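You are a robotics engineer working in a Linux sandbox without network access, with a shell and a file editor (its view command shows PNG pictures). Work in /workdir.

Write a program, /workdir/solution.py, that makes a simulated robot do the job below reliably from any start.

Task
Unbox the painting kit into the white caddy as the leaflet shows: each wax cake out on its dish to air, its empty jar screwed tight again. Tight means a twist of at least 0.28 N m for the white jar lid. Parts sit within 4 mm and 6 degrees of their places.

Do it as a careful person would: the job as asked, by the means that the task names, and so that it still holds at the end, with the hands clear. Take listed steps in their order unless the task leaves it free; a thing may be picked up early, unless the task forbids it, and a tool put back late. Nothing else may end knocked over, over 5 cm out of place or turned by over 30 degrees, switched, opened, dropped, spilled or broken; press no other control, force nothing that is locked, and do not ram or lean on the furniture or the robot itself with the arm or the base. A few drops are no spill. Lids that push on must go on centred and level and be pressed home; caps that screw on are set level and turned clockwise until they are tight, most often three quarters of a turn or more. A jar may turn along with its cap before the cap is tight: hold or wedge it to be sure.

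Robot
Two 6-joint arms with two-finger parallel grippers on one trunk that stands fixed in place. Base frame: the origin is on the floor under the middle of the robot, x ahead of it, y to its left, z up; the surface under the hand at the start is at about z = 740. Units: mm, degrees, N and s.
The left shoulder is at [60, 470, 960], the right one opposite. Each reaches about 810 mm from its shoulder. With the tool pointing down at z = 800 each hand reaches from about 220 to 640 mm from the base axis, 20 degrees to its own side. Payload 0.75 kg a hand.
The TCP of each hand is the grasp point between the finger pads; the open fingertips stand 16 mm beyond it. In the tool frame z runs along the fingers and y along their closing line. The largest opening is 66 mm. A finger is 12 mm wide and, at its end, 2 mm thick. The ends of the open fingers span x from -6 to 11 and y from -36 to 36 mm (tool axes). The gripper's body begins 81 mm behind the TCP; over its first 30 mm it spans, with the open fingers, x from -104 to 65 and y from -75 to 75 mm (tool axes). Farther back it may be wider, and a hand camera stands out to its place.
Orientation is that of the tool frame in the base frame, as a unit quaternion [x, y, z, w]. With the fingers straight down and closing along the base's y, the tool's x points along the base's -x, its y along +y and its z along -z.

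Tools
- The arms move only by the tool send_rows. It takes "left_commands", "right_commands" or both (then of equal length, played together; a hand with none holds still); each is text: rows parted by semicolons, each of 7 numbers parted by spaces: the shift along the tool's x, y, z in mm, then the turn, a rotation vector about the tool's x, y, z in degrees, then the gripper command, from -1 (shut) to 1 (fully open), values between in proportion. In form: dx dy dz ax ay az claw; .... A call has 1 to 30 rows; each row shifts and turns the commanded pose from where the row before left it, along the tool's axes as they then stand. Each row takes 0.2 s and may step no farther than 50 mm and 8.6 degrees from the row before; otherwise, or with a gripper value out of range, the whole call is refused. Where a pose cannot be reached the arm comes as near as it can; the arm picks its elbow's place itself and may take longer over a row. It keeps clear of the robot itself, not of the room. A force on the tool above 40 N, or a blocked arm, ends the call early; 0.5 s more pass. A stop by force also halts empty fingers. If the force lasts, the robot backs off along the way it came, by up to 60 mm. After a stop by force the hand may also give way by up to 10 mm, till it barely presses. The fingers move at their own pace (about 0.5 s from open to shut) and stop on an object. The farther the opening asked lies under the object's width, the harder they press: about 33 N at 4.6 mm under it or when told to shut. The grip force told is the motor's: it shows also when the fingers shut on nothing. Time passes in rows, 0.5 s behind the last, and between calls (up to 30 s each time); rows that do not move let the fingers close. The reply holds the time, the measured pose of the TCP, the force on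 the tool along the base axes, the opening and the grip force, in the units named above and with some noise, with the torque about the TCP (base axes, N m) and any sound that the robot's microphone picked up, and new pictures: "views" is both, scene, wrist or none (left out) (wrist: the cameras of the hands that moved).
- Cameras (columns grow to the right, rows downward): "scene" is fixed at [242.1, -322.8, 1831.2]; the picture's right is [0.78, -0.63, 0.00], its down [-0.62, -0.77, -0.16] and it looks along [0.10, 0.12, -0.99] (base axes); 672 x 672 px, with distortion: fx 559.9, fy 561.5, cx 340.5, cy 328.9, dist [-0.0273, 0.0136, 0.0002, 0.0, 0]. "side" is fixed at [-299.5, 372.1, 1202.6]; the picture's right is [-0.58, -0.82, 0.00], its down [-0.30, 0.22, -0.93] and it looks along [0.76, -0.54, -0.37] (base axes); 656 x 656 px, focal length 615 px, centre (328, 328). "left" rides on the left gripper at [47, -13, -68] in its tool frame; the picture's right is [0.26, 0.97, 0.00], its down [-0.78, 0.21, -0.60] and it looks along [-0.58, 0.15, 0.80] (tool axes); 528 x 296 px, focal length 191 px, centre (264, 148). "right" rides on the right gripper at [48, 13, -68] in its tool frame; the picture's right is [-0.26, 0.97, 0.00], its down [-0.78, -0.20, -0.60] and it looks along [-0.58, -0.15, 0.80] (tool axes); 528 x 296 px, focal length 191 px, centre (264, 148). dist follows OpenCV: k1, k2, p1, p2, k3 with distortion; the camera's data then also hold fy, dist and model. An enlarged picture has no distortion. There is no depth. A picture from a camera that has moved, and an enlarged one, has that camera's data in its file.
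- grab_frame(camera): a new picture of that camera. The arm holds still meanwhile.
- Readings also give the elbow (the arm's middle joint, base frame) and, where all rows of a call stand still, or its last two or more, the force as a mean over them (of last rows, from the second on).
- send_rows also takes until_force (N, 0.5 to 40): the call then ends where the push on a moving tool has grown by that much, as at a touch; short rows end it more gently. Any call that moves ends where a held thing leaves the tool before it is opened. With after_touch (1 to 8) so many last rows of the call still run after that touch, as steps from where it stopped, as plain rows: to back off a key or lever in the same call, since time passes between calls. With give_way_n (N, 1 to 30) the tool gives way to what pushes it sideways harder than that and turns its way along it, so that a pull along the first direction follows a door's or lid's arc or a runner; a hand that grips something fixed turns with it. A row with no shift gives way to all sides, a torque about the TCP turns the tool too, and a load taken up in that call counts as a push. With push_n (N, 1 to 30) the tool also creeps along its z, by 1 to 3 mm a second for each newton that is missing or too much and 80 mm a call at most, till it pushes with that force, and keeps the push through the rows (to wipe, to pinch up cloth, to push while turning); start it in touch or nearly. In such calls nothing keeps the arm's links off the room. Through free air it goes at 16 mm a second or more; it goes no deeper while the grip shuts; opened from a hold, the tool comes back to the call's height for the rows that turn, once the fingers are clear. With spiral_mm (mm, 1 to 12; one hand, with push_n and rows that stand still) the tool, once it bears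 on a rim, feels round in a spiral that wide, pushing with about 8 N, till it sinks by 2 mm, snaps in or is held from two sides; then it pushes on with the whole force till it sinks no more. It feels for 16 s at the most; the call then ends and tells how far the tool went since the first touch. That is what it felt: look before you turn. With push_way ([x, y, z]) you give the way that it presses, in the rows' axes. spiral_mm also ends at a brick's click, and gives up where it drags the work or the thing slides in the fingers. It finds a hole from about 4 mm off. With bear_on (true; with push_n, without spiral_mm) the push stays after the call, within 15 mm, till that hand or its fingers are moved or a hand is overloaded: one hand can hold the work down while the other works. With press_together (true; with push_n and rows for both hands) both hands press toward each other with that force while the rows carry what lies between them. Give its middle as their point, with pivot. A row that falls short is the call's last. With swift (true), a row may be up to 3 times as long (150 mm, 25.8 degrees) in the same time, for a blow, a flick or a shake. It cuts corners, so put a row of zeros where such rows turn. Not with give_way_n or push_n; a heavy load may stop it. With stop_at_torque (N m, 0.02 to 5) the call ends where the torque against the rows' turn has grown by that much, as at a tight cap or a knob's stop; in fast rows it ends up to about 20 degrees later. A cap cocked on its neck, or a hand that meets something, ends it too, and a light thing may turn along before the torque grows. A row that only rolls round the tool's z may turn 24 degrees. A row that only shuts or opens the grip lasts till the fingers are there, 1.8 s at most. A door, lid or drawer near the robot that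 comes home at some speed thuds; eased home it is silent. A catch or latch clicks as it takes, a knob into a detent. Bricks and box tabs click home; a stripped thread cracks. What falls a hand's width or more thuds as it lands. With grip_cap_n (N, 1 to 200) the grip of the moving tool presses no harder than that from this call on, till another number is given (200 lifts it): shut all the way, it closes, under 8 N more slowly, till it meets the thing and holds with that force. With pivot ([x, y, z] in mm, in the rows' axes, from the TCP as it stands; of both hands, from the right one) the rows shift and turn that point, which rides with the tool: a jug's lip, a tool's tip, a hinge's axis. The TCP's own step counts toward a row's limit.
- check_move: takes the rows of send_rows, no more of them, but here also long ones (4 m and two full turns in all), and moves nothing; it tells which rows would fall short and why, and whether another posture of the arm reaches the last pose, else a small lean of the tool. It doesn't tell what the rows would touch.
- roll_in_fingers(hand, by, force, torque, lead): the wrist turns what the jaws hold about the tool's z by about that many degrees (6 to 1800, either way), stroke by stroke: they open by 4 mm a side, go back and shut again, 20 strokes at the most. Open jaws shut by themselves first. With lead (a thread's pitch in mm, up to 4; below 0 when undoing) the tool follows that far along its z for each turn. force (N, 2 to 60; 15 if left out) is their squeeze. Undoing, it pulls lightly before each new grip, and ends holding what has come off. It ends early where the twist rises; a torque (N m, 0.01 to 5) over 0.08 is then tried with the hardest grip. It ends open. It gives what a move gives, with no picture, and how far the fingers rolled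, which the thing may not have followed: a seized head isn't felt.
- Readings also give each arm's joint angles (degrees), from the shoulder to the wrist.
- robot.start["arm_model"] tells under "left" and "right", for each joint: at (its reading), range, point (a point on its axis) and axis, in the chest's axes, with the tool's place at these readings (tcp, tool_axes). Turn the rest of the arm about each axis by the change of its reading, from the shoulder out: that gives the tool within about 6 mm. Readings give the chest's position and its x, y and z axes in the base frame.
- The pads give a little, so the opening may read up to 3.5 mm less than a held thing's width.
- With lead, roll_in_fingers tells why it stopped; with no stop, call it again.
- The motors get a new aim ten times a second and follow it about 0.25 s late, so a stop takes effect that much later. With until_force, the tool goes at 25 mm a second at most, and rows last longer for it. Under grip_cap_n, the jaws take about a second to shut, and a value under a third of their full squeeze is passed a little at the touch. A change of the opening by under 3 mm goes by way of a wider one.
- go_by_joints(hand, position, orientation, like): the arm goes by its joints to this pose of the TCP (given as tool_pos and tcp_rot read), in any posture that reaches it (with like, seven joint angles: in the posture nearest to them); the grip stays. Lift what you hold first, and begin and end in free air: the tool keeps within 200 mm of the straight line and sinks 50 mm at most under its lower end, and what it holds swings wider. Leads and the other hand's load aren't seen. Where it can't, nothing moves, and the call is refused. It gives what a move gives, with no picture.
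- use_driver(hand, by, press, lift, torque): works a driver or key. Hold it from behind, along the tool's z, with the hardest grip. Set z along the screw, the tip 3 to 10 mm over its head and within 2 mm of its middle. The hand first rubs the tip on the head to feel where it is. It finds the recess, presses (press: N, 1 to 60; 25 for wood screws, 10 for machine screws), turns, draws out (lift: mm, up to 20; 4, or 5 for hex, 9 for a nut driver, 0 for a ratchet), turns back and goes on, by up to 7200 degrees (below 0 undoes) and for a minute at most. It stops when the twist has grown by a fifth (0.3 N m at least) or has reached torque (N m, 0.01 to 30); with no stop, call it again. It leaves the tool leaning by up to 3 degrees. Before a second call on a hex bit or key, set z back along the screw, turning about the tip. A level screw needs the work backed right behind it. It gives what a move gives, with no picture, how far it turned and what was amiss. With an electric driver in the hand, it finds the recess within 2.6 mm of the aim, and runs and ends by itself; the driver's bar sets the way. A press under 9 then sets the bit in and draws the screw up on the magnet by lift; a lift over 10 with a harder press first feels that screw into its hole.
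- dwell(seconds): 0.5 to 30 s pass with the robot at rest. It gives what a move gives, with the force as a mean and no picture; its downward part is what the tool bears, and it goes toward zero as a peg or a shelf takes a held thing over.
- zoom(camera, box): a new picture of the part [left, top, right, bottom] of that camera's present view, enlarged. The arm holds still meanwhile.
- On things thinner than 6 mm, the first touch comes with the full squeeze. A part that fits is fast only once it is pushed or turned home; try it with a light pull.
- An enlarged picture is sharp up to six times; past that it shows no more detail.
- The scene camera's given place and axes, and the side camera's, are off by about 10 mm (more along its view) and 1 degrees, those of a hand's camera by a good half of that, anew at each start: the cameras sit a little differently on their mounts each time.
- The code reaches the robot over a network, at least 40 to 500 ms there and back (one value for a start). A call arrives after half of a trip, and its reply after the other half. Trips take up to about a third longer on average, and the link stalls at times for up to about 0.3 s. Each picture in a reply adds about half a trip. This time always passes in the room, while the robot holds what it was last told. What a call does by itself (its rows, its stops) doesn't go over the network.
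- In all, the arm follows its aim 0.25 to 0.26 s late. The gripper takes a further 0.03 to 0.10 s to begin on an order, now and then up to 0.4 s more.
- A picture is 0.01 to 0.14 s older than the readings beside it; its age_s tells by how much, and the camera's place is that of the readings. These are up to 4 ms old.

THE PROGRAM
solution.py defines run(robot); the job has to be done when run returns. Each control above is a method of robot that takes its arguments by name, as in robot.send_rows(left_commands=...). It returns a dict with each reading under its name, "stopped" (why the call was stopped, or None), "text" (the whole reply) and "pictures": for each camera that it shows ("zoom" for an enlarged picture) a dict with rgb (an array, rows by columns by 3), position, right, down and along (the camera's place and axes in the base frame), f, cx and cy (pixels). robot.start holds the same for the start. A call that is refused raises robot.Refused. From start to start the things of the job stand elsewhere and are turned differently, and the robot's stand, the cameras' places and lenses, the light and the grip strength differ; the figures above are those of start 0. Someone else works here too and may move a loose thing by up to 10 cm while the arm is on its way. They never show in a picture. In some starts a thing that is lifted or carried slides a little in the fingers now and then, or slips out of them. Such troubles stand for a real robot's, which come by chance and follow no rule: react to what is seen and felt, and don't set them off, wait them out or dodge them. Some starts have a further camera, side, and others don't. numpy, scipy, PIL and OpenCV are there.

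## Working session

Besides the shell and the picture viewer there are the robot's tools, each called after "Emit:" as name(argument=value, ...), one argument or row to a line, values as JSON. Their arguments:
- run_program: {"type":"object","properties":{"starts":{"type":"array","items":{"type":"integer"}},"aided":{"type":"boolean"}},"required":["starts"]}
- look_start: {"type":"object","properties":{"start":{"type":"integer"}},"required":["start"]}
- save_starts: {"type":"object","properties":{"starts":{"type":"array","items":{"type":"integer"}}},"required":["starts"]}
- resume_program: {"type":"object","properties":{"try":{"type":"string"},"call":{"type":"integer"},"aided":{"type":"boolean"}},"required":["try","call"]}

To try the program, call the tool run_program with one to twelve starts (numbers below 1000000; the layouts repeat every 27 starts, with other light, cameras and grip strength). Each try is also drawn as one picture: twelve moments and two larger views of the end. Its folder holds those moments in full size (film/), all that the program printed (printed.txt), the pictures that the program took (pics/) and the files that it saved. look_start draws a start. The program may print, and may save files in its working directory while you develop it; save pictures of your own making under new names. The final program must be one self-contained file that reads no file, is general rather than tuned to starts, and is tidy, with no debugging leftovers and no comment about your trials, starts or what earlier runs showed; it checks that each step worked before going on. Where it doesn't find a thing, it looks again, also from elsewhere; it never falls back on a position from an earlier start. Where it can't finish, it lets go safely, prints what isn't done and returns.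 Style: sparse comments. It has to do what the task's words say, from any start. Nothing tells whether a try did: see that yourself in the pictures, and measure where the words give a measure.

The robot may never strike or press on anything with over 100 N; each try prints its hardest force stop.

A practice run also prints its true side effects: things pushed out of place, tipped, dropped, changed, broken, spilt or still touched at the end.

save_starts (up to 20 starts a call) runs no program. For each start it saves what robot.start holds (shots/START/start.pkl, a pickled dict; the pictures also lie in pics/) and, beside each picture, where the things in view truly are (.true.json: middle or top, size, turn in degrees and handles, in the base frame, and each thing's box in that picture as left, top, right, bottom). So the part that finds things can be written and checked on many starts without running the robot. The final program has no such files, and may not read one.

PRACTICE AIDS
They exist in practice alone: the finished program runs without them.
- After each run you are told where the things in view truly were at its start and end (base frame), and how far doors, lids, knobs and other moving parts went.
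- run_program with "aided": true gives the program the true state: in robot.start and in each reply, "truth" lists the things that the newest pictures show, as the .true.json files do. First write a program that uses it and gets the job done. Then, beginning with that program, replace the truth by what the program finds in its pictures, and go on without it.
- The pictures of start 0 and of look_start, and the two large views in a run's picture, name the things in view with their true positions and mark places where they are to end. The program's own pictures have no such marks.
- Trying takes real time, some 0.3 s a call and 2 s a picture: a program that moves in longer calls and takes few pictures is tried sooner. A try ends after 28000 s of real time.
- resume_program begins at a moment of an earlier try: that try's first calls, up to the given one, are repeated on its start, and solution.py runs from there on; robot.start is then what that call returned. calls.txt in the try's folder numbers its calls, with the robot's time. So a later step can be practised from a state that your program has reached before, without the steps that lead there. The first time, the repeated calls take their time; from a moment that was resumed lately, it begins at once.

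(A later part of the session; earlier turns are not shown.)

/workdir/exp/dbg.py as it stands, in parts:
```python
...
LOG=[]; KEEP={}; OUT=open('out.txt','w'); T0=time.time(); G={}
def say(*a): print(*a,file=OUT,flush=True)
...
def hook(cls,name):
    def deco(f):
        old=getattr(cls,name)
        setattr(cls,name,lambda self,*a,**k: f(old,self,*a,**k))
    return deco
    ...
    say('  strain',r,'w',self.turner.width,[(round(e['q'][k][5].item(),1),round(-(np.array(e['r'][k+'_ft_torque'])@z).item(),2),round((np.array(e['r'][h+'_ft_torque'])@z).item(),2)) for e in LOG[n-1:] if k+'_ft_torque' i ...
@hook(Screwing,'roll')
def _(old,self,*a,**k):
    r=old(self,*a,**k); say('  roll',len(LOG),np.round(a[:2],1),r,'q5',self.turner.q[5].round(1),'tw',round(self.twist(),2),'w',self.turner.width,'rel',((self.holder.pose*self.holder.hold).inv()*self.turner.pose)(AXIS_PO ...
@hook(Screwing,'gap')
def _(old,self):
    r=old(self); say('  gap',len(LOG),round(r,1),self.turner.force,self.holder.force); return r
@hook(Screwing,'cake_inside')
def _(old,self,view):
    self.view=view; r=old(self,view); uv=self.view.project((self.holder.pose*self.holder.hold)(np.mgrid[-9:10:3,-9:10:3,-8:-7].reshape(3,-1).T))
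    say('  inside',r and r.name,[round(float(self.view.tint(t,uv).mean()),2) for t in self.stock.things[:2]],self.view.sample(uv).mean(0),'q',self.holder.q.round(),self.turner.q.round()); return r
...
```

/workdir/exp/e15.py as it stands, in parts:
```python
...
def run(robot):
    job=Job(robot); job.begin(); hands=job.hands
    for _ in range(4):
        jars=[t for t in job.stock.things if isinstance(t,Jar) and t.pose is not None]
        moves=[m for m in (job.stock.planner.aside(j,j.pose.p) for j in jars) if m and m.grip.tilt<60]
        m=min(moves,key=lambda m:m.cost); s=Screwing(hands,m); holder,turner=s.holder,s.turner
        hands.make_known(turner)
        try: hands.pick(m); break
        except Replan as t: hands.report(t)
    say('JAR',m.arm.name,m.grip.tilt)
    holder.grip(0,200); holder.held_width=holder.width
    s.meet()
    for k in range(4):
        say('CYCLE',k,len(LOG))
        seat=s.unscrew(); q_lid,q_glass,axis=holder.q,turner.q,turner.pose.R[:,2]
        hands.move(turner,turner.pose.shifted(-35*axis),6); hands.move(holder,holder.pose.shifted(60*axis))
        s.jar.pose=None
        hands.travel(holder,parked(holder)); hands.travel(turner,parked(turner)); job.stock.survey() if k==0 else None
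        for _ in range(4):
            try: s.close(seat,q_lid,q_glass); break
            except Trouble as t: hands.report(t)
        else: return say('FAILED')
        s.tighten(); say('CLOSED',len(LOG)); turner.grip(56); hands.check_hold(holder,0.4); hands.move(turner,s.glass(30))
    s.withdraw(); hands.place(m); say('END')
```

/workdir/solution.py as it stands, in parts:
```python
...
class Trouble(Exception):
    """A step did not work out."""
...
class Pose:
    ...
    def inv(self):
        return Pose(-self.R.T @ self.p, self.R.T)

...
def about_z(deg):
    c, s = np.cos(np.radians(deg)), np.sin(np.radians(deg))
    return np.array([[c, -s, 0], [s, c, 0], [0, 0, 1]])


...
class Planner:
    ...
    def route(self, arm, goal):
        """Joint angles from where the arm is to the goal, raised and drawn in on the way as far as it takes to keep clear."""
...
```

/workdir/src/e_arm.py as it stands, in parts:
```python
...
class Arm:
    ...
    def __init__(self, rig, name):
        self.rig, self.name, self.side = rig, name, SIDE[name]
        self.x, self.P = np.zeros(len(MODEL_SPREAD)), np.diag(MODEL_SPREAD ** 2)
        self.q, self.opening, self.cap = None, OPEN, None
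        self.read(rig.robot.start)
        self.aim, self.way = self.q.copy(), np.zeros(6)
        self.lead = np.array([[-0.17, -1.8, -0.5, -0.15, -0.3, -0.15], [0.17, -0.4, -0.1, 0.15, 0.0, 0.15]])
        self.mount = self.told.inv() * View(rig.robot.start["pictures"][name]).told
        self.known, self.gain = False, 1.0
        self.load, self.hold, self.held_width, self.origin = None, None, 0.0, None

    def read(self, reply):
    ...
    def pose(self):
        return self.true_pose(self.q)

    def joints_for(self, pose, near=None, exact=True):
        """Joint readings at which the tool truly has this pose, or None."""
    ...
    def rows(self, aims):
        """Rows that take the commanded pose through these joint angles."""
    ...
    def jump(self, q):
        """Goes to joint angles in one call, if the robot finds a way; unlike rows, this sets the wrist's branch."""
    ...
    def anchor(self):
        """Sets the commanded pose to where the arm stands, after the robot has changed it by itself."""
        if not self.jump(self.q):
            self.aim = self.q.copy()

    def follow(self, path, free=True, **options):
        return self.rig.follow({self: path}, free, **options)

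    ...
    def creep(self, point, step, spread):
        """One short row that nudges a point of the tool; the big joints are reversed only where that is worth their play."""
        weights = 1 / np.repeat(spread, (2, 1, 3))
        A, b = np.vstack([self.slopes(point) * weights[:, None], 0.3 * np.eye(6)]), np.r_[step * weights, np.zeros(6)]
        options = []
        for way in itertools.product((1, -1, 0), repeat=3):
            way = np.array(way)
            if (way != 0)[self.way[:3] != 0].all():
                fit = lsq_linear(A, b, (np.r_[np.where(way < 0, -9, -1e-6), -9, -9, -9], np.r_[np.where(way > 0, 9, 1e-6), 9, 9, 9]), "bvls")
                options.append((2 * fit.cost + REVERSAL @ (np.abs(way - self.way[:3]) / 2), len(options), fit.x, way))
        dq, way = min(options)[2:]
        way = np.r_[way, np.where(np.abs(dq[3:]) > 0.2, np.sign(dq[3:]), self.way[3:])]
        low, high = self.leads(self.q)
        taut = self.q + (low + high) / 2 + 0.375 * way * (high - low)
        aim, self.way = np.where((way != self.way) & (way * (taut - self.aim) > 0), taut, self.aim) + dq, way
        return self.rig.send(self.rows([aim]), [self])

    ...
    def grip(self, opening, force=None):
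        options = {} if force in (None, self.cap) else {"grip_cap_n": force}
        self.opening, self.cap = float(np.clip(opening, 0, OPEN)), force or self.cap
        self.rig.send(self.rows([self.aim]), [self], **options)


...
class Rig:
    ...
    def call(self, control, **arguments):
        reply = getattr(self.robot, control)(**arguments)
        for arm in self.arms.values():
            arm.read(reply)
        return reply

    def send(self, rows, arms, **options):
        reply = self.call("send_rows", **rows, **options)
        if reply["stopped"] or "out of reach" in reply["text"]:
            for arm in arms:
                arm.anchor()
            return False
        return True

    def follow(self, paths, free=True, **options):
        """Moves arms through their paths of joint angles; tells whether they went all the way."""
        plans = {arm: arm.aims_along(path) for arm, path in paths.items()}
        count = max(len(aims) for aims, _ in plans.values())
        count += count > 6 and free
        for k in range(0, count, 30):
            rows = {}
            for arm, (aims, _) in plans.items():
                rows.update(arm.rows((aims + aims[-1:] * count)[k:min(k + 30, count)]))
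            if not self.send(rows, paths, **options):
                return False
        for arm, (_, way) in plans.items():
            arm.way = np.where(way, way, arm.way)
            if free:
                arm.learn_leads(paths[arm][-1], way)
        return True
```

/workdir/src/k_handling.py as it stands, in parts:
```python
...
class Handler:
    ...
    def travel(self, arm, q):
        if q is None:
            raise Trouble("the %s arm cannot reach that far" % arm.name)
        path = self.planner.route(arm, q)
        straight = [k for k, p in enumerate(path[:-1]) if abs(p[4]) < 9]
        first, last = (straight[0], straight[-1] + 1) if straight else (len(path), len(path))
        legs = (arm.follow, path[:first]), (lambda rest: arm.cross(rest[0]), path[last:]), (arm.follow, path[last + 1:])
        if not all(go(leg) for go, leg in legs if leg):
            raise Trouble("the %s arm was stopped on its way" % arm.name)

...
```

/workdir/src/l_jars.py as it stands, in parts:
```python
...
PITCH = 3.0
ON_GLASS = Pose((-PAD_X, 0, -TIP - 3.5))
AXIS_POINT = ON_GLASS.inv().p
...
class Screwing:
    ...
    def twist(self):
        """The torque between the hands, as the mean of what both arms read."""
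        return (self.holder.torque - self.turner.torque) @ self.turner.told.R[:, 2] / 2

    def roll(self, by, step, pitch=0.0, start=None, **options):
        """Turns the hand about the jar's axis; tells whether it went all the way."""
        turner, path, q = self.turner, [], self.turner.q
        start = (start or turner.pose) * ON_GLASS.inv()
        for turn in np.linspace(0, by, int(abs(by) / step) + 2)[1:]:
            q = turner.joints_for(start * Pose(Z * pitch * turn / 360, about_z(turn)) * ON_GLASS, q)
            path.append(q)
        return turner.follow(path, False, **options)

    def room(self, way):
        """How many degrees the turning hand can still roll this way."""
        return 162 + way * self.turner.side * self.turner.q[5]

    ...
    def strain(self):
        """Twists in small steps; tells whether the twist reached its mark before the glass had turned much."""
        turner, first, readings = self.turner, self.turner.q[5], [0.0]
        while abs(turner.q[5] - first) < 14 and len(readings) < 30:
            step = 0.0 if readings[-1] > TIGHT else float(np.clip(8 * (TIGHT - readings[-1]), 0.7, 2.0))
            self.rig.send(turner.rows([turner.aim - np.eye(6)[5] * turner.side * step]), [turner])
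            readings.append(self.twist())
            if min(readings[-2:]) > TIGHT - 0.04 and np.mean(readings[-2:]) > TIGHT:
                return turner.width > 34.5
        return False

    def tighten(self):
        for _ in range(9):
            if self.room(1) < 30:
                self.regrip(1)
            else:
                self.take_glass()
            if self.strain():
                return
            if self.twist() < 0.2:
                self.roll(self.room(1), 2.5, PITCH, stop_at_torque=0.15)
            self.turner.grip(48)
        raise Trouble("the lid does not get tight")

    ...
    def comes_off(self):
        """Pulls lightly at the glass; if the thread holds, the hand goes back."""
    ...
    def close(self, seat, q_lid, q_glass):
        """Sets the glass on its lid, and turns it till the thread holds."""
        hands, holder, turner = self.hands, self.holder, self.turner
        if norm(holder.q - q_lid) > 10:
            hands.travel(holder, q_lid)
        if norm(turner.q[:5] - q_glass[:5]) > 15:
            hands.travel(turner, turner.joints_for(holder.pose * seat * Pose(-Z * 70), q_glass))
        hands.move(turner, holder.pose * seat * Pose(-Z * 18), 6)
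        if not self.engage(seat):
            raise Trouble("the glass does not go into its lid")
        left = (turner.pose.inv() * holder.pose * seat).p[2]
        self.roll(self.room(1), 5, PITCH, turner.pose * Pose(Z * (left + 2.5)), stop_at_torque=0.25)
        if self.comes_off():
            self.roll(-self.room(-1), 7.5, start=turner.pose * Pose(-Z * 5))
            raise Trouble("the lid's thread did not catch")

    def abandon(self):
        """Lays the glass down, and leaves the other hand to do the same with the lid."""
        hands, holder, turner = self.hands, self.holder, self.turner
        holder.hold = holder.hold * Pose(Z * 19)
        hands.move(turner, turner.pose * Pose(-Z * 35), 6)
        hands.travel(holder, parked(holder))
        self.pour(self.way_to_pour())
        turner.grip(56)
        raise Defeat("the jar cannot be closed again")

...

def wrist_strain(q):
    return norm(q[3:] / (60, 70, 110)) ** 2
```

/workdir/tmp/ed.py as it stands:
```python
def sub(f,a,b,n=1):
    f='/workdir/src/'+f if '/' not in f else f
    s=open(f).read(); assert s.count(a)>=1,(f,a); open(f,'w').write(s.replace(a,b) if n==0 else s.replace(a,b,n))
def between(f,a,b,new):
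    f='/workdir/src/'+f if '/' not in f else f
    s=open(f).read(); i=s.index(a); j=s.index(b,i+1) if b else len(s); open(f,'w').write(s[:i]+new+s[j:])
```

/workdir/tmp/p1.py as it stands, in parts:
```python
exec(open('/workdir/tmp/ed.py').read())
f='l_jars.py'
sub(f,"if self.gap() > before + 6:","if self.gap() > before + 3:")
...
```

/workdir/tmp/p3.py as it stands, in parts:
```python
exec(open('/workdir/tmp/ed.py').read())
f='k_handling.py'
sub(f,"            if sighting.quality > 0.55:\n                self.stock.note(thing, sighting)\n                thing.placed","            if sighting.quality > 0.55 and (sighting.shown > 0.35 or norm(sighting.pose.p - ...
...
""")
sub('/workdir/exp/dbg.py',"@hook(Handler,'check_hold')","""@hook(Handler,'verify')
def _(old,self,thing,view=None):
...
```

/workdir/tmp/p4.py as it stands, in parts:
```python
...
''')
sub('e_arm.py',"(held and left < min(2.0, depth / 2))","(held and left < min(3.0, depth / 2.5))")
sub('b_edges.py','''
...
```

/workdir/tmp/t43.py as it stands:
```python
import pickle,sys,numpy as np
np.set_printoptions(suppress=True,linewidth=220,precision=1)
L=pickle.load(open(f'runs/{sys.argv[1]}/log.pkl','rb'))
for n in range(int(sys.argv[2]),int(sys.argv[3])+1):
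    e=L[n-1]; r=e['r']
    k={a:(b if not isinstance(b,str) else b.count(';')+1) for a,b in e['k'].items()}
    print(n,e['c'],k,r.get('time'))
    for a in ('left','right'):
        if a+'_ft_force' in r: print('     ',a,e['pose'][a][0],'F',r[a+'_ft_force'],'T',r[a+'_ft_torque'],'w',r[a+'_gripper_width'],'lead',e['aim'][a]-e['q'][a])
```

```bash
cd /workdir; grep -h "engage" runs/031_start56/out.txt | tail -1; grep -h "engage" runs/031_start55/out.txt | tail -2;  for s in 55 56; do grep -A12 "^   ! 2[89]" runs/031_start$s/out.txt | cut -c1-250; echo; done; grep -B1 -A8 "engage" runs/031_start54/out.txt | head -24 | cut -c1-250; grep "strain" runs/031_start56/out.txt | tail -3
```

```text
  engage True (-4.8 0.1 -18.8) (-6.9 0.5 -18.0) (-2.7 0.2 -16.1) (0.8 -0.4 -14.5) (0.3 -1.3 -13.8) (2.2 -1.3 -10.1) (-0.3 1.1 -8.4) (-0.1 -0.1 -5.9) (-0.2 -0.3 -5.8) (-0.1 -0.4 -5.6) (0.0 -0.4 -5.6) (0.2 -0.0 -5.5) (0.3 0.1 -5.6) (0.5 0.2 -5.5) (0.3 0.4 -5.4) (0.6 0.6 -5.7) (0.8 0.6 -5.6) (0.7 0.9 -5.9) (0.7 1.0 -5.7) (-0.9 -1.1 -4.6) (-0.7 -1.1 -4.0) (-0.2 -0.8 -2.7) (0.0 -0.4 -1.4) (-0.8 -0.4 0.7)
  engage False (-2.3 -1.2 -18.9) (-1.7 -0.1 -17.1) (-1.9 -0.0 -16.4) (-0.0 -0.4 -13.6) (2.2 0.3 -10.8) (1.2 -0.6 -8.3) (-1.8 0.8 -6.5) (-1.6 0.4 -5.9) (-1.4 -0.5 -5.4) (-1.0 0.1 -5.4) (-0.8 0.2 -5.3) (-0.9 0.2 -5.4) (-0.7 0.1 -5.4) (-0.1 0.1 -5.3) (0.4 0.3 -5.3) (0.5 0.3 -5.4) (0.8 0.4 -5.4) (0.9 0.4 -5.4) (0.6 0.4 -5.6) (0.2 0.1 -5.5) (-0.0 0.2 -5.6) (-0.4 0.5 -5.6) (-0.3 0.3 -5.5) (-0.4 0.0 -5.4) (-0.4 -0.1 -5.3) (0.2 -0.0 -5.4) (0.4 0.2 -5.5) (0.9 0.7 -5.6) (1.1 1.6 -5.5) (-2.0 1.5 -5.3) (-2.0 1.7 -5.3) (-2.2 1.7 -5.2) (-2.1 1.3 -5.1) (-2.5 0.4 -5.0) (-0.3 -1.5 -5.3) (-0.3 -1.5 -5.3) (0.9 -1.5 -5.1) (1.6 -0.9 -5.1) (1.0 1.6 -5.6) (0.4 2.2 -5.0) (0.6 2.1 -5.1) (-1.1 1.6 -4.9) (-1.4 1.5 -5.0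) (-1.3 1.4 -4.8) (-1.3 1.3 -5.0) (-1.3 1.2 -5.0) (-1.4 1.2 -5.0) (-2.7 0.7 -5.2) (-2.0 0.4 -5.2) (-2.6 0.3 -5.1) (-0.9 -0.5 -4.9)
  engage True (0.0 2.9 -16.2) (0.5 1.6 -15.2) (-0.4 -0.2 -13.8) (-0.3 -0.8 -11.8) (1.6 0.9 -9.4) (1.4 -0.7 -7.7) (-1.4 -0.4 -6.5) (-0.1 0.1 -6.0) (-0.1 0.3 -5.8) (-0.1 0.2 -5.9) (0.1 0.2 -5.8) (0.2 0.3 -5.9) (0.5 0.1 -5.9) (0.7 0.1 -5.9) (1.0 0.6 -5.7) (-1.3 1.5 -5.6) (-1.4 1.1 -5.5) (-1.5 -0.3 -6.2) (-0.8 -0.4 -5.7) (1.2 0.0 -5.7) (1.3 0.0 -5.7) (1.5 -0.1 -5.8) (1.7 0.1 -5.7) (1.8 0.6 -6.1) (0.2 1.0 -5.9) (-1.5 1.0 -6.0) (-2.7 1.2 -6.4) (-2.9 -0.2 -6.3) (-2.3 -0.7 -6.2) (-0.1 0.1 -6.0) (0.3 -0.1 -5.6) (0.8 0.1 -5.5) (3.7 0.6 -5.2) (3.0 0.6 -4.0) (3.2 0.4 -3.6) (2.7 0.9 -3.3) (3.2 0.7 -0.4)
   ! 284 send_rows ['stopped in row 15 (right hand): the torque grew by the amount asked; the commanded pose is now the measured one']
  roll 284 [320.5   5. ] False q5 57.4 tw -0.03 w 36.3 rel [-0.71  0.61  1.44] F [ 0.2  0.4 -0.2]
  gap 284 -1.4 [ 0.2  0.4 -0.2] [0.7 0.6 0.6]
  gap 285 -0.9 [ 4.1 15.1 -2.5] [-1.2 -7.8 -1.1]
  grip 287 (0, 200) 36.3 F [-2.9 -6.5 -3.9]
  strain False w 36.3 [(57.2, -0.06, -0.01), (58.5, 0.04, 0.06), (60.7, 0.06, 0.01), (62.8, 0.08, 0.02), (64.6, 0.07, 0.05), (66.7, 0.04, 0.01), (68.7, 0.04, 0.05), (71.0, 0.07, 0.06), (72.4, 0.1, 0.08)]
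  roll 297 [89.6  2.5] True q5 160.8 tw 0.1 w 36.3 rel [-0.85 -0.91  2.55] F [-1.  -3.7 -5.2]
  grip 298 (48,) 48.3 F [-1.5 -2.4 -1. ]
  grip 299 (56,) 56.4 F [-1.3 -2.2  1.6]
  look 301 left  [ 0.09  0.03 -0.1  -0.01  0.11  0.08] F [ 0.5  0.  -0.1]
  hold q 0.73 shown 0.68 d [ 0.11 -0.03 -0.03  0.   -0.01  0.  ] w 41.1 [-126.69  133.62 1116.27] tilt 62.9 err [1.39 1.29 0.58] true tilt 62 yaw -156.0
  roll 303 [-321.8    7.5] True q5 -163.1 tw 0.0 w 56.4 rel [ -0.6  -13.63 -23.99] F [-1.3 -2.2  1.3]
  settle [  1.71   7.81 -10.74] -> [ 1.13  0.11 -4.61 -0.48  0.58  0.11] 2.4 in 3 F [-0.2 -0.3  1. ]

   ! 292 send_rows ['stopped in row 14 (right hand): the torque grew by the amount asked; the commanded pose is now the measured one']
  roll 292 [322.5   5. ] False q5 48.6 tw -0.09 w 36.3 rel [-0.64 -1.24  1.09] F [-0.2  0.9 -1.1]
  gap 292 -1.1 [-0.2  0.9 -1.1] [0.1 0.  0.2]
  gap 293 -1.1 [ 2.3 14.6  1.1] [-1.1 -8.4 -2.5]
  grip 295 (0, 200) 36.3 F [-2.4 -6.8 -4.4]
  strain False w 36.3 [(48.2, -0.01, 0.02), (49.7, 0.06, 0.05), (51.7, 0.01, 0.06), (53.8, 0.03, 0.05), (55.7, -0.01, 0.04), (57.9, 0.05, 0.06), (59.7, 0.05, 0.06), (61.6, 0.07, 0.08), (63.8, 0.07, 0.07)]
  roll 305 [98.2  2.5] True q5 160.9 tw 0.07 w 36.3 rel [ 2.03 -1.59  2.03] F [-2.9 -6.  -3.1]
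  grip 306 (48,) 48.1 F [ 0.4 -1.   0.5]
  grip 307 (56,) 56.2 F [-1.9  0.2  0.5]
  look 309 left NOT FIXED [0. 0. 0. 0. 0. 0.] F [-0.4  0.1  1.4]
  hold q 0.80 shown 0.74 d [ 0.19  0.03 -0.08  0.01 -0.02  0.  ] w 41.1 [-132.25  129.34 1106.45] tilt 61.5 err [-0.22  2.03  0.74] true tilt 61 yaw -37.0
  roll 311 [-321.2    7.5] True q5 -163.0 tw -0.0 w 56.2 rel [ 12.81  -0.1  -24.55] F [-2.5 -2.5  1.2]
  settle [ 1.69  8.17 -9.66] -> [ 0.78  1.25 -6.04 -0.53  0.77  0.31] 3.1 in 3 F [-0.7 -1.5  1.8]

     tweezers [ -43.04 -282.19  773.5 ] tilt 90.0 err [-0.04 -0.19 -0.5 ] true tilt 90 yaw 90.0  
  engage True (-0.5 -0.3 -17.1) (2.2 1.5 -14.1) (0.8 0.9 -12.1) (0.5 -0.3 -10.1) (-0.6 -0.4 -8.6) (0.3 1.0 -6.7) (0.3 0.8 -6.2) (0.1 -0.3 -4.6) (0.3 -0.3 -4.5) (0.3 -0.3 -3.7) (0.9 1.1 -2.1) (1.3 -0.0 -0.2)
  roll 103 [325.3   5. ] True q5 162.4 tw 0.01 w 36.2 rel [ 0.4  -1.15 -0.41] F [-0.7 -2.2  0.6]
  gap 103 0.4 [-0.7 -2.2  0.6] [0.1 1.1 0.4]
  gap 104 13.4 [1.3 1.9 1.2] [-0.6  0.5  0.4]
  roll 106 [-324.2    7.5] True q5 -162.2 tw -0.03 w 36.2 rel [ -3.23   2.72 -20.49] F [-2.9 -3.6  0.4]
TROUBLE 106 Trouble the lid's thread did not catch
  engage True (-2.4 -1.8 -20.9) (-1.2 -0.3 -19.9) (-0.8 0.1 -18.7) (0.8 -0.5 -15.8) (1.7 0.6 -13.9) (-0.4 -0.1 -11.6) (-1.3 -0.8 -10.1) (-2.3 -1.0 -9.3) (0.4 0.4 -7.0) (0.2 -0.4 -5.3) (0.5 0.5 -4.9) (0.4 -0.1 -3.6) (0.3 0.2 -3.3) (-0.2 -0.3 -0.4)
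  roll 123 [324.5   5. ] True q5 161.9 tw 0.06 w 36.2 rel [-0.36 -0.58  3.16] F [ 0.2 -1.4  0.7]
  gap 123 -3.2 [ 0.2 -1.4  0.7] [ 0.2  1.6 -0.5]
  gap 124 -3.1 [1.6 8.7 5.9] [ 1.4 -4.4 -5.2]
  grip 126 (56,) 56.2 F [-0.8 -1.6  0.1]
  look 128 left NOT FIXED [0. 0. 0. 0. 0. 0.] F [ 0.8 -1.  -0.4]
  hold q 0.75 shown 0.74 d [-0.1  -0.09 -0.57 -0.06 -0.07 -0.01] w 41.2 [-136.86  220.89 1102.7 ] tilt 61.0 err [ 0.69  0.7  -1.02] true tilt 60 yaw -149.0
  roll 130 [-322.3    7.5] True q5 -163.2 tw -0.02 w 56.2 rel [ -2.03   1.71 -31.56] F [-5.4 -4.8  0.7]
  settle [-3.41  6.2   6.97] -> [ 1.74 -0.49 -1.3   0.39  0.28 -0.43] 1.3 in 3 F [-0.1 -0.1 -2.1]
--
  gap 187 15.1 [1.6 2.3 0.8] [ 0.5 -0.5  0.3]
  engage True (-4.3 -2.2 -19.6) (-1.6 -0.4 -17.3) (0.5 0.8 -15.4) (1.6 0.3 -12.8) (1.0 -0.7 -10.6) (-0.6 -0.2 -8.3) (-0.6 -0.4 -6.9) (0.7 1.1 -5.0) (0.7 1.1 -5.0) (0.1 1.2 -4.9) (0.1 1.3 -5.3) (0.1 1.3 -5.3) (0.2 1.1 -5.3) (0.2 0.9 -5.4) (0.3 0.9 -5.
  roll 222 [323.1   5. ] True q5 162.2 tw 0.06 w 36.2 rel [ 0.4  -1.01  3.48] F [-0.6 -1.6  1.6]
  gap 222 -3.5 [-0.6 -1.6  1.6] [-0.9  0.9 -0.2]
  gap 223 -3.4 [0.7 8.7 6. ] [ 0.8 -5.4 -4.4]
  grip 225 (56,) 56.2 F [-0.7 -0.4  0.7]
  look 227 left NOT FIXED [0. 0. 0. 0. 0. 0.] F [ 1.2  1.1 -1.4]
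  strain False w 36.6 [(-163.6, 0.04, 0.04), (-162.0, 0.07, 0.04), (-160.4, 0.05, 0.07), (-158.1, 0.08, 0.09), (-156.1, 0.03, 0.04), (-154.3, 0.07, 0.02), (-152.2, 0.07, 0.09), (-150.4, 0.13, 0.08), (-148.7, 0.14, 0.09)]
  strain True w 36.6 [(-134.6, 0.02, -0.04), (-134.1, 0.22, 0.07), (-132.9, 0.35, 0.31), (-132.5, 0.38, 0.35), (-131.9, 0.42, 0.39), (-131.9, 0.41, 0.36)]
  strain True w 36.3 [(8.0, 0.03, 0.01), (8.7, 0.17, 0.18), (9.6, 0.34, 0.24), (10.1, 0.31, 0.25), (10.8, 0.3, 0.22), (12.3, 0.35, 0.26), (12.7, 0.32, 0.23), (13.6, 0.36, 0.3), (13.7, 0.43, 0.32), (14.8, 0.36, 0.34), (15.2, 0.36, 0.31), (15.9, 0.45, 0.33), (16.4, 0.46, 0.37)]
```

```bash
cd /workdir; tail -22 runs/031_start57/out.txt | cut -c1-330; tail -8 runs/031_start56/out.txt | cut -c1-200 >/dev/null; python3 tmp/t43.py 031_start57 412 420
```

```text
  settle [-0.09 -0.54 -0.76] -> [-0.09 -0.54 -0.76  0.02  0.1   0.17] 0.6 in 0 F [-0.4 -0.3  0.8]
  grip 393 (0, 200) 36.7 F [-0.8 -0.9  0.2]
  strain True w 36.7 [(133.0, 0.0, 0.02), (132.6, 0.15, 0.11), (131.7, 0.3, 0.25), (131.2, 0.38, 0.27), (130.4, 0.37, 0.31), (129.7, 0.39, 0.3), (129.4, 0.38, 0.31), (128.3, 0.43, 0.3), (127.8, 0.47, 0.35), (127.8, 0.49, 0.35)]
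CLOSED 402
  grip 403 (56,) 55.9 F [-2.7  0.5  0.7]
  look 404 right  [ 0.04  0.24  0.09 -0.02 -0.02 -0.05] F [-1.7  0.2 -1. ]
  hold q 0.70 shown 0.74 d [ 0.28 -0.07 -0.24 -0.01 -0.04 -0.  ] w 41.0 [-127.03  -11.76 1095.98] tilt 58.1 err [ 0.47 -1.59  0.19] true tilt 59 yaw -55.0
  grip 406 (56,) 55.9 F [ 1.4 -3.2  0.9]
  look 412 right  [-0.53 -0.39  0.28  0.    0.   -0.11] F [-3.9 -2.8  0.3]
  hold q 0.88 shown 0.74 d [ 0.22 -0.07 -0.01 -0.02 -0.02 -0.  ] w 41.0 [ -98.98 -139.22  792.42] tilt 6.4 err [-0.84 -0.31 -0.07] true tilt 7 yaw 168.0
  look 414 right  [-0.1   0.04  0.23  0.01 -0.   -0.04] F [ 2.7 -0.2 13.5]
  hold q 0.90 shown 0.74 d [ 0.01 -0.02  0.02 -0.01 -0.01 -0.  ] w 41.0 [ -94.17 -135.46  780.59] tilt 6.5 err [-0.02 -0.54  0.1 ] true tilt 7 yaw 167.0
   ! 416 send_rows ['stopped in row 1 (right hand): the force on the tool passed its limit at 44 N (the readings are from after the stop); the commanded pose is now the measured one']
  ease False (-0.3, 2.0) (44.5 -16.3 15.7 F0) (45.1 -14.6 15.0 F27) (46.9 -13.7 14.9 F4) (43.4 -8.0 15.0 F0)
  look 420 right  [ 0.13 -0.2   0.1   0.04 -0.1  -0.03] F [1.  0.8 1.8]
  hold q 0.73 shown 0.74 d [-0.09  0.04 -0.15 -0.   -0.01  0.  ] w 41.0 [-138.4  -112.85  772.86] tilt 0.7 err [-0.39  0.16  0.36] true tilt 2 yaw 163.0
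  ease True (-0.3, 2.0) (-1.4 7.4 8.0 F0) (-0.7 4.1 2.5 F2) (0.4 1.6 1.5 F1) (1.2 -0.4 0.4 F1)
  grip 424 (55,) 55.1 F [1.7 0.9 1.1]
  look 426 right  [-0.08  0.09  0.12  0.04 -0.02  0.07] F [-0.3  0.1 -4.2]
  seek jar q 0.97 shown 1.00 tint 1.00 [-135.67 -120.22  764.74] tilt 0.0 err [ 0.32 -0.22  0.24] true tilt 0 yaw 164.0 
END
real 1607.9047904014587
412 grab_frame {'camera': 1} None
413 send_rows {'right_commands': 10} 810.4
      left [-373.8  265.   976.3] F [-0.2, 1.7, 1.1] T [-0.1, 0.03, 0.03] w 55.9 lead [-0.1 -0.  -0.4  0.1  0.   0.1]
      right [ -89.9 -134.2  797.4] F [2.7, -0.2, 13.5] T [0.03, 0.05, 0.03] w 41.0 lead [ 3.2 -0.5  3.3  9.8 -2.2  0.8]
414 grab_frame {'camera': 1} None
415 send_rows {'right_commands': 1} 811.4
      left [-373.8  265.2  976.2] F [0.4, 1.7, 0.6] T [-0.07, 0.02, -0.01] w 55.9 lead [-0.1 -0.1 -0.4  0.1 -0.   0. ]
      right [ -88.2 -133.8  796.7] F [-11.9, -6.3, 27.1] T [0.29, 0.22, 0.16] w 41.0 lead [ 1.3  1.1  3.3  9.4 -3.4  1.2]
416 send_rows {'right_commands': 1} 812.4
      left [-373.9  265.1  976.2] F [-0.2, 1.2, 0.0] T [-0.13, -0.06, -0.02] w 55.9 lead [-0.1 -0.  -0.4  0.1  0.   0.2]
      right [ -86.2 -133.4  796.6] F [-0.7, 0.8, 4.5] T [0.13, -0.04, -0.07] w 41.0 lead [ 1.7  2.8  3.5  9.9 -4.5  0.7]
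417 go_by_joints {'hand': 1, 'position': [336.07643390860983, -180.4458950836381, 808.6717457308523], 'like': [43.59613940612404, 27.594458083897003, 0.0, 102.1645443369505, 6.614552855608119, 57.02263158697154, 40.42794956129474], 'orientation': [0.006646162313694434, 0.9971515456189166, -0.005004462638482987, -0.07496385095501629]} 813.2
      left [-373.9  265.1  976.2] F [0.1, 1.0, -0.5] T [-0.1, -0.04, -0.02] w 55.9 lead [-0.1 -0.  -0.4  0.1  0.   0.2]
      right [ -89.7 -127.9  796.7] F [-0.4, -0.8, 0.3] T [-0.15, 0.08, 0.04] w 41.0 lead [ 1.   2.8  3.5  9.3 -4.2 -0.5]
418 send_rows {'right_commands': 10} 815.8
      left [-373.9  265.1  976.3] F [-0.1, 1.3, 0.1] T [-0.05, -0.02, 0.01] w 55.9 lead [-0.1 -0.  -0.4  0.  -0.   0.1]
      right [-134.2 -108.3  800.3] F [2.5, 4.1, -2.3] T [-0.07, 0.01, 0.05] w 41.0 lead [ 0.2 -1.6  0.1  0.3  0.  -0.1]
419 send_rows {'right_commands': 5} 817.4
      left [-373.9  265.   976.4] F [0.5, 1.0, -0.2] T [-0.02, -0.07, -0.04] w 55.9 lead [-0.1 -0.1 -0.4  0.  -0.   0.1]
      right [-132.9 -112.8  789.3] F [1.0, 0.8, 1.8] T [-0.07, 0.11, -0.07] w 41.0 lead [-0.3 -0.3  0.2 -0.1 -0.3 -0.3]
420 grab_frame {'camera': 1} None
```

```bash
cd /workdir; python3 - <<'E'
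import pickle,numpy as np
np.set_printoptions(suppress=True,linewidth=200,precision=2)
for run,a,b in (('031_start57',120,133),('031_start55',282,306)):
  L=pickle.load(open(f'runs/{run}/log.pkl','rb'))
  for n in range(a,b+1):
    e=L[n-1]; print(n,e['c'][:6],{k[:5]:(v.count(';')+1 if isinstance(v,str) else '') for k,v in e['k'].items()},'L',e['aim']['left']-e['q']['left'],e['pose']['left'][0],'R',e['aim']['right']-e['q']['right'],e['pose']['right'][0],bool(e['r'].get('stopped')))
E
```

```text
120 send_r {'left_': 1} L [ 0.45 -0.46 -0.82  0.39  0.54 -0.83] [-124.24   -5.98 1097.54] R [ 0.25 -0.42 -0.59 -0.57 -0.14  1.26] [-143.1   -30.09 1119.26] False
121 send_r {'left_': 1} L [ 0.45 -0.46 -0.83  0.32  0.53 -0.96] [-124.04   -5.97 1097.63] R [ 0.23 -0.44 -0.52 -0.57 -0.26  1.45] [-143.2   -30.09 1119.35] False
122 send_r {'left_': 1} L [ 0.47 -0.45 -0.82  0.34  0.5  -1.2 ] [-123.94   -5.97 1097.74] R [ 0.23 -0.44 -0.55 -0.5  -0.25  1.47] [-143.1   -30.2  1119.24] False
123 send_r {'left_': 1} L [ 0.45 -0.47 -0.82  0.23  0.5  -1.5 ] [-123.84   -6.06 1097.83] R [ 0.25 -0.42 -0.57 -0.54 -0.24  1.67] [-143.1   -30.29 1119.14] False
124 send_r {'left_': 30, 'stop_': ''} L [  0.49  -2.59   0.42   0.3    0.51 -57.37] [-123.24   -5.36 1099.33] R [ 0.28 -0.43 -0.63 -0.48 -0.16  2.81] [-142.79  -30.4  1118.95] True
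125 send_r {'left_': 1} L [ 0.01  0.02  0.    0.06 -0.03 -0.82] [-123.25   -5.37 1099.33] R [ 0.24 -0.42 -0.63 -0.2  -0.19  2.61] [-142.63  -30.58 1119.02] False
126 send_r {'left_': 1} L [ 0.    0.    0.02  0.05 -0.04 -0.81] [-123.25   -5.46 1099.23] R [ 0.24 -0.42 -0.63 -0.2  -0.19  2.61] [-142.63  -30.58 1119.02] False
127 send_r {'left_': 1} L [ 0.01 -0.03  0.06  0.02  0.   -2.15] [-123.15   -5.46 1099.34] R [ 0.22 -0.41 -0.65 -0.13 -0.15  3.09] [-142.63  -30.58 1119.03] False
128 send_r {'left_': 1} L [-0.01 -0.    0.01 -0.07 -0.03 -3.21] [-123.04   -5.46 1099.42] R [ 0.21 -0.41 -0.63  0.01 -0.18  3.82] [-142.45  -30.68 1119.11] False
129 send_r {'left_': 1} L [ 0.    0.02  0.01 -0.02 -0.07 -3.71] [-123.04   -5.46 1099.52] R [ 0.18 -0.42 -0.62  0.11 -0.21  4.11] [-142.45  -30.68 1119.1 ] False
130 send_r {'left_': 1} L [-0.01 -0.02  0.02 -0.11 -0.   -4.02] [-123.03   -5.45 1099.53] R [ 0.18 -0.42 -0.63  0.14 -0.2   4.34] [-142.46  -30.67 1119.1 ] False
131 send_r {'left_': 1} L [-0.01 -0.02  0.02 -0.11 -0.   -4.02] [-123.03   -5.45 1099.53] R [ 0.18 -0.42 -0.63  0.1  -0.2   4.4 ] [-142.45  -30.68 1119.1 ] False
132 send_r {'left_': 1} L [-0.01 -0.04  0.03 -0.03  0.02 -1.13] [-123.24   -5.46 1099.23] R [ 0.18 -0.4  -0.66  0.04 -0.18  2.95] [-142.65  -30.67 1119.01] False
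133 grab_f {'camer': 1} L [-0.01 -0.04  0.03 -0.03  0.02 -1.13] [-123.24   -5.46 1099.23] R [ 0.18 -0.4  -0.66  0.04 -0.18  2.95] [-142.65  -30.67 1119.01] False
282 send_r {'right': 1} L [ 0.73  0.18 -1.33 -0.14 -0.37 -2.93] [-129.48  144.22 1124.75] R [-0.   -0.33 -1.07  0.11 -0.08  0.25] [-127.62  116.93 1100.84] False
283 send_r {'right': 30, 'stop_': ''} L [ 0.82  0.18 -1.3  -0.01 -0.36 -2.99] [-128.58  144.73 1124.73] R [ 0.13 -1.65 -0.77  0.08 -0.03  0.99] [-129.89  115.51 1106.62] False
284 send_r {'right': 30, 'stop_': ''} L [ 1.04  0.2  -1.23  0.01 -0.42 -4.26] [-127.19  145.64 1125.24] R [ 0.38  0.56 -1.42  0.39 -0.81 80.96] [-124.84  117.18 1106.7 ] True
285 send_r {'right': 6} L [-0.29  0.2  -1.23 -0.31 -0.22 -4.59] [-136.07  139.65 1126.17] R [-1.1  -1.42  0.05 -0.07 -0.72  0.55] [-134.09  110.46 1107.87] False
286 send_r {'right': 6} L [ 1.1   0.25 -1.21 -0.3  -0.24 -3.86] [-126.74  145.28 1126.67] R [ 0.18  0.08 -0.56  0.74 -0.11  0.6 ] [-124.31  116.87 1108.86] False
287 send_r {'right': 1} L [ 1.1   0.25 -1.16 -0.23 -0.3  -3.86] [-126.76  145.36 1126.76] R [ 0.2   0.12 -0.55  0.8  -0.23  0.61] [-124.21  116.97 1108.94] False
288 send_r {'right': 1} L [ 1.13  0.27 -1.18 -0.26 -0.28 -3.89] [-126.65  145.48 1126.87] R [ 0.2   0.06 -0.47  0.83 -0.14  1.25] [-124.22  117.07 1109.04] False
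289 send_r {'right': 1} L [ 1.12  0.29 -1.17 -0.23 -0.27 -3.97] [-126.65  145.48 1127.07] R [ 0.19  0.07 -0.47  0.75 -0.16  1.07] [-124.11  117.08 1109.25] False
290 send_r {'right': 1} L [ 1.12  0.29 -1.16 -0.23 -0.27 -3.98] [-126.65  145.48 1127.17] R [ 0.18  0.03 -0.44  0.7  -0.14  1.03] [-124.    117.19 1109.25] False
291 send_r {'right': 1} L [ 1.12  0.28 -1.11 -0.24 -0.28 -3.99] [-126.55  145.39 1127.47] R [ 0.16  0.08 -0.47  0.64 -0.22  1.19] [-123.89  117.19 1109.34] False
292 send_r {'right': 1} L [ 1.13  0.3  -1.11 -0.23 -0.29 -3.99] [-126.56  145.49 1127.57] R [ 0.17  0.02 -0.43  0.63 -0.12  1.11] [-123.9   117.19 1109.35] False
293 send_r {'right': 1} L [ 1.12  0.3  -1.09 -0.21 -0.3  -4.04] [-126.56  145.49 1127.67] R [ 0.16 -0.   -0.42  0.58 -0.09  1.05] [-123.8   117.21 1109.35] False
294 send_r {'right': 1} L [ 1.12  0.32 -1.1  -0.2  -0.27 -4.18] [-126.56  145.49 1127.76] R [ 0.18  0.   -0.37  0.64 -0.14  0.84] [-123.69  117.3  1109.44] False
295 send_r {'right': 1} L [ 1.14  0.31 -1.1  -0.26 -0.29 -4.12] [-126.56  145.49 1127.78] R [ 0.17  0.   -0.38  0.6  -0.14  1.36] [-123.69  117.3  1109.44] False
296 send_r {'right': 30, 'stop_': ''} L [ 1.1   0.38 -0.97 -0.26 -0.33 -4.47] [-126.88  145.29 1129.18] R [ 0.26  0.09 -0.67  0.69 -0.48  1.51] [-123.16  118.96 1108.68] False
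297 send_r {'right': 6, 'stop_': ''} L [ 1.07  0.42 -0.97 -0.2  -0.28 -4.48] [-126.87  145.3  1129.47] R [ 0.26  0.1  -0.63  0.68 -0.48  1.31] [-123.49  119.37 1108.45] False
298 send_r {'right': 1} L [ 1.1   0.4  -0.96 -0.02 -0.35 -4.48] [-126.6   145.68 1128.95] R [ 0.11  0.12 -0.39  0.09 -0.21  0.5 ] [-123.49  119.51 1111.88] False
299 send_r {'right': 1} L [ 1.09  0.4  -1.   -0.03 -0.31 -4.47] [-126.6   145.69 1128.75] R [ 0.1   0.16 -0.41  0.07 -0.21  0.6 ] [-123.58  119.41 1112.17] False
300 send_r {'right': 5} L [ 0.93  0.37 -0.98 -0.04 -0.35 -4.56] [-127.71  144.98 1128.65] R [-0.22 -0.83  0.13 -0.24 -0.33  0.55] [-124.91   93.38 1112.9 ] False
301 grab_f {'camer': 1} L [ 0.93  0.37 -0.98 -0.04 -0.35 -4.56] [-127.71  144.98 1128.65] R [-0.22 -0.83  0.13 -0.24 -0.33  0.55] [-124.91   93.38 1112.9 ] False
302 send_r {'right': 30} L [ 0.94  0.35 -1.16 -0.04 -0.35 -4.52] [-127.81  145.28 1127.05] R [ 0.12  0.77 -0.19  0.04  0.02  0.75] [-129.01   88.3  1104.83] False
303 send_r {'right': 15} L [ 0.95  0.3  -1.16 -0.04 -0.38 -4.57] [-127.71  145.28 1126.65] R [-0.16  0.77 -0.57 -0.11  0.05  0.47] [-125.57   90.81 1103.21] False
304 send_r {'right': 5} L [ 0.96  0.31 -1.18 -0.04 -0.38 -4.56] [-127.71  145.37 1126.55] R [ 0.25  0.73 -0.34  0.37  0.14  0.03] [-123.84   97.05 1103.41] False
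305 send_r {'right': 5} L [ 0.99  0.3  -1.17 -0.04 -0.39 -4.55] [-127.51  145.47 1126.55] R [0.18 0.62 0.04 0.08 0.03 0.54] [-124.47   97.24 1099.36] False
306 send_r {'right': 4} L [ 0.99  0.3  -1.18 -0.04 -0.38 -4.54] [-127.51  145.47 1126.45] R [ 0.    0.73  0.07 -0.19  0.23  0.76] [-124.98   98.52 1097.07] False
```

```bash
cd /workdir; cat > tmp/t46.py <<'E'
import pickle,numpy as np,glob,sys,collections
np.set_printoptions(suppress=True,linewidth=200,precision=2)
for d in sys.argv[1:]:
    L=pickle.load(open(f'{d}/log.pkl','rb'))
    for n in range(2,len(L)-1):
        e=L[n]; k=e['k']
        kind='go' if e['c']=='go_by_joints' else 'spiral' if 'spiral_mm' in k else 'stop' if e['r'].get('stopped') else 'reach' if 'out of reach' in e['r'].get('text','') else None
        if not kind: continue
        mv=[k['hand']] if kind=='go' else [a for a in ('left','right') if a+'_commands' in k]
        for o in ('left','right'):
            if o not in mv:
                print(d[-11:],n+1,kind,o,'dq',e['q'][o]-L[n-1]['q'][o],'lead',L[n-1]['aim'][o]-L[n-1]['q'][o])
E
python3 tmp/t46.py runs/029_start79 runs/029_start54 runs/029_start56 | cut -c1-150 | head -50
```

```text
029_start79 93 go left dq [ 0.03 -0.04  0.07  0.   -0.01  0.01] lead [ 0.4  -1.38 -0.14 -0.96 -0.48  1.22]
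029_start79 108 go left dq [ 0.   -0.02  0.02  0.   -0.06 -0.  ] lead [ 0.06 -0.99 -0.41  0.09 -0.51 -0.04]
029_start79 143 go right dq [-0.01 -0.02  0.02  0.01  0.02 -0.  ] lead [-0.14 -1.42 -0.3   0.12  0.13  0.49]
029_start79 159 go right dq [ 0.01 -0.01  0.   -0.    0.01  0.01] lead [ 0.03 -0.95 -0.53  0.09 -0.01  0.53]
029_start79 444 spiral left dq [0. 0. 0. 0. 0. 0.] lead [ 0.1  -0.42 -0.31 -0.   -0.28  0.41]
029_start79 445 go left dq [0. 0. 0. 0. 0. 0.] lead [ 0.1  -0.42 -0.31 -0.   -0.28  0.41]
029_start79 465 spiral left dq [0. 0. 0. 0. 0. 0.] lead [ 0.1  -0.42 -0.31 -0.   -0.28  0.41]
029_start79 466 go left dq [0. 0. 0. 0. 0. 0.] lead [ 0.1  -0.42 -0.31 -0.   -0.28  0.41]
029_start79 514 stop right dq [0. 0. 0. 0. 0. 0.] lead [ 0.13 -0.57 -0.21 -0.12 -0.19  0.45]
029_start79 515 go right dq [0. 0. 0. 0. 0. 0.] lead [ 0.13 -0.57 -0.21 -0.12 -0.19  0.45]
029_start79 519 stop right dq [0. 0. 0. 0. 0. 0.] lead [ 0.13 -0.57 -0.21 -0.12 -0.19  0.45]
029_start79 520 go right dq [0. 0. 0. 0. 0. 0.] lead [ 0.13 -0.57 -0.21 -0.12 -0.19  0.45]
029_start54 89 go left dq [-0.01 -0.01 -0.01  0.06  0.03  0.  ] lead [ 0.22 -1.41 -0.34  0.13 -0.34  0.13]
029_start54 104 go left dq [-0.   -0.   -0.01 -0.    0.01  0.  ] lead [ 0.14 -1.08 -0.54 -0.1  -0.26  0.17]
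029_start54 131 go left dq [ 0.01  0.01 -0.03  0.    0.01  0.  ] lead [ 0.14 -0.66 -0.63  0.41  0.01 -0.27]
029_start54 146 go left dq [-0.    0.    0.01 -0.   -0.01  0.  ] lead [ 0.15 -0.77 -0.49  0.38  0.2  -0.52]
029_start54 353 go left dq [0. 0. 0. 0. 0. 0.] lead [ 0.08 -0.54 -0.67 -0.12  0.48  0.12]
029_start54 367 go left dq [0. 0. 0. 0. 0. 0.] lead [ 0.08 -0.53 -0.66 -0.12  0.46  0.12]
029_start54 388 spiral left dq [0. 0. 0. 0. 0. 0.] lead [ 0.08 -0.53 -0.66 -0.12  0.46  0.12]
029_start54 389 go left dq [0. 0. 0. 0. 0. 0.] lead [ 0.08 -0.53 -0.66 -0.12  0.46  0.12]
029_start54 394 go left dq [0. 0. 0. 0. 0. 0.] lead [ 0.08 -0.53 -0.66 -0.12  0.46  0.12]
029_start54 404 go left dq [0. 0. 0. 0. 0. 0.] lead [ 0.08 -0.53 -0.66 -0.12  0.46  0.12]
029_start56 99 go left dq [-0.   -0.03  0.02  0.01  0.01 -0.  ] lead [-0.28 -1.52 -0.09  0.72 -0.13 -0.45]
029_start56 115 go left dq [-0.   -0.   -0.01 -0.    0.01  0.  ] lead [-0.12 -1.09 -0.43  0.44 -0.06 -0.44]
029_start56 146 go left dq [ 0.01 -0.03 -0.02 -0.04 -0.02  0.06] lead [-0.09 -1.34 -0.63  0.46 -0.04 -0.08]
029_start56 181 go left dq [ 0.01 -0.   -0.   -0.02 -0.    0.04] lead [ 0.47 -0.93 -0.22 -0.07  0.08  0.71]
029_start56 192 go left dq [-0.04  0.    0.    0.09  0.    0.01] lead [-0.42 -0.27 -0.78  0.85  0.01 -0.39]
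029_start56 206 spiral left dq [ 0.32 -0.27 -0.02 -0.    0.3  -0.26] lead [ 0.28 -0.31 -0.61  0.74  0.   -0.4 ]
029_start56 226 go left dq [ 0.    0.    0.01 -0.   -0.01  0.05] lead [ 0.09  0.   -0.48  0.69 -0.55  0.01]
029_start56 656 go left dq [0. 0. 0. 0. 0. 0.] lead [-0.12 -0.48 -0.2   0.74 -0.31 -0.55]
029_start56 669 go left dq [0. 0. 0. 0. 0. 0.] lead [-0.13 -0.48 -0.2   0.74 -0.31 -0.56]
029_start56 699 go left dq [0. 0. 0. 0. 0. 0.] lead [-0.12 -0.48 -0.2   0.74 -0.31 -0.55]
```

```bash
cd /workdir; cat > /tmp/e.py <<'E'
exec(open('/workdir/tmp/ed.py').read())
f='l_jars.py'
between(f,'    def roll(self, by, step','    def room(self, way):','''    def roll(self, by, step, pitch=0.0, start=None):
        """Turns the hand about the jar's axis."""
        turner, path, start = self.turner, [self.turner.q], start or self.turner.pose
        for turn in np.linspace(0, by, int(abs(by) / step) + 2)[1:]:
            path.append(turner.joints_for(along_thread(start, turn, pitch), path[-1]))
        turner.follow(path[1:], False)

    def screw_on(self, start):
        """Turns the glass on in short steps, till it binds or the wrist is at its end."""
        for turn in range(0, int(self.room(1)), 6):
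            if self.twist() > 0.22:
                return
            self.roll(6, 7, PITCH, along_thread(start, turn, PITCH))

''')
sub(f,'''            if self.twist() < 0.2:
                self.roll(self.room(1), 2.5, PITCH, stop_at_torque=0.15)
''','''            self.screw_on(self.turner.pose)
''')
between(f,'        left = (turner.pose.inv() * holder.pose * seat).p[2]','    def abandon(self):','''        left = (turner.pose.inv() * holder.pose * seat).p[2]
        self.screw_on(turner.pose * Pose(Z * (left + 2.5)))
        if self.room(1) > 30 or self.comes_off():
            self.roll(-self.room(-1) - 8, 7, PITCH)
            raise Trouble("the lid's thread did not catch squarely")

''')
sub(f,'''def wrist_strain(q):''','''def along_thread(tool, turn, pitch):
    return tool * ON_GLASS.inv() * Pose(Z * pitch * turn / 360, about_z(turn)) * ON_GLASS


def wrist_strain(q):''')
f='e_arm.py'
sub(f,'''        if not self.jump(self.q):
            self.aim = self.q.copy()
''','''        self.adrift = not self.jump(self.q)
        if self.adrift:
            self.aim = self.q.copy()
''')
sub(f,'self.known, self.gain = False, 1.0','self.known, self.adrift, self.gain = False, True, 1.0')
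sub(f,'''    def send(self, rows, arms, **options):
        reply = self.call("send_rows", **rows, **options)
        if reply["stopped"] or "out of reach" in reply["text"]:
            for arm in arms:''','''    def send(self, rows, **options):
        reply = self.call("send_rows", **rows, **options)
        if reply["stopped"] or "out of reach" in reply["text"]:
            for arm in self.arms.values():''')
sub(f,'self.rig.send(self.rows([aim]), [self])','self.rig.send(self.rows([aim]))')
sub(f,'self.rig.send(self.rows([self.aim]), [self], **options)','self.rig.send(self.rows([self.aim]), **options)')
sub(f,'self.send(rows, paths, **options)','self.send(rows, **options)')
sub('l_jars.py','''turner.side * step]), [turner])''','''turner.side * step]))''')
f='k_handling.py'
sub(f,'''        path = self.planner.route(arm, q)
        straight''','''        if arm.adrift:
            arm.anchor()
        path = self.planner.route(arm, q)
        straight''')
E
python3 /tmp/e.py; grep -n "\.send(" src/*.py exp/dbg.py exp/e15.py; python3 - <<'E'
s=open('/workdir/exp/dbg.py').read()
a=s.index("@hook(Screwing,'roll')"); b=s.index("@hook(Screwing,'gap')")
s=s[:a]+'''@hook(Screwing,'roll')
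def _(old,self,*a,**k):
    r=old(self,*a,**k)
    if a[0]==6: G.setdefault('tw',[]).append(int(100*self.twist())); return
    say('  roll',len(LOG),np.round(a[:2],1),'q5',self.turner.q[5].round(1),'tw',round(self.twist(),2),'w',self.turner.width,'rel',((self.holder.pose*self.holder.hold).inv()*self.turner.pose)(AXIS_POINT),'F',self.turner.force); return r
@hook(Screwing,'screw_on')
def _(old,self,start):
    old(self,start); say('  screw',len(LOG),'q5',self.turner.q[5].round(1),'rel',((self.holder.pose*self.holder.hold).inv()*self.turner.pose)(AXIS_POINT),*G.pop('tw',[]))
'''+s[b:]
open('/workdir/exp/dbg.py','w').write(s)
E
./build.sh src/z_main.py exp/dbg.py exp/e15.py; sed -i 's/for k in range(4):/for k in range(3):/' exp/e15.py; ./build.sh src/z_main.py exp/dbg.py exp/e15.py; python3 -c "import ast;ast.parse(open('solution.py').read())"
```

```text
src/e_arm.py:250:        return self.rig.send(self.rows([aim]))
src/e_arm.py:299:        self.rig.send(self.rows([self.aim]), **options)
src/e_arm.py:341:            if not self.send(rows, **options):
src/l_jars.py:133:            self.rig.send(turner.rows([turner.aim - np.eye(6)[5] * turner.side * step]))
```

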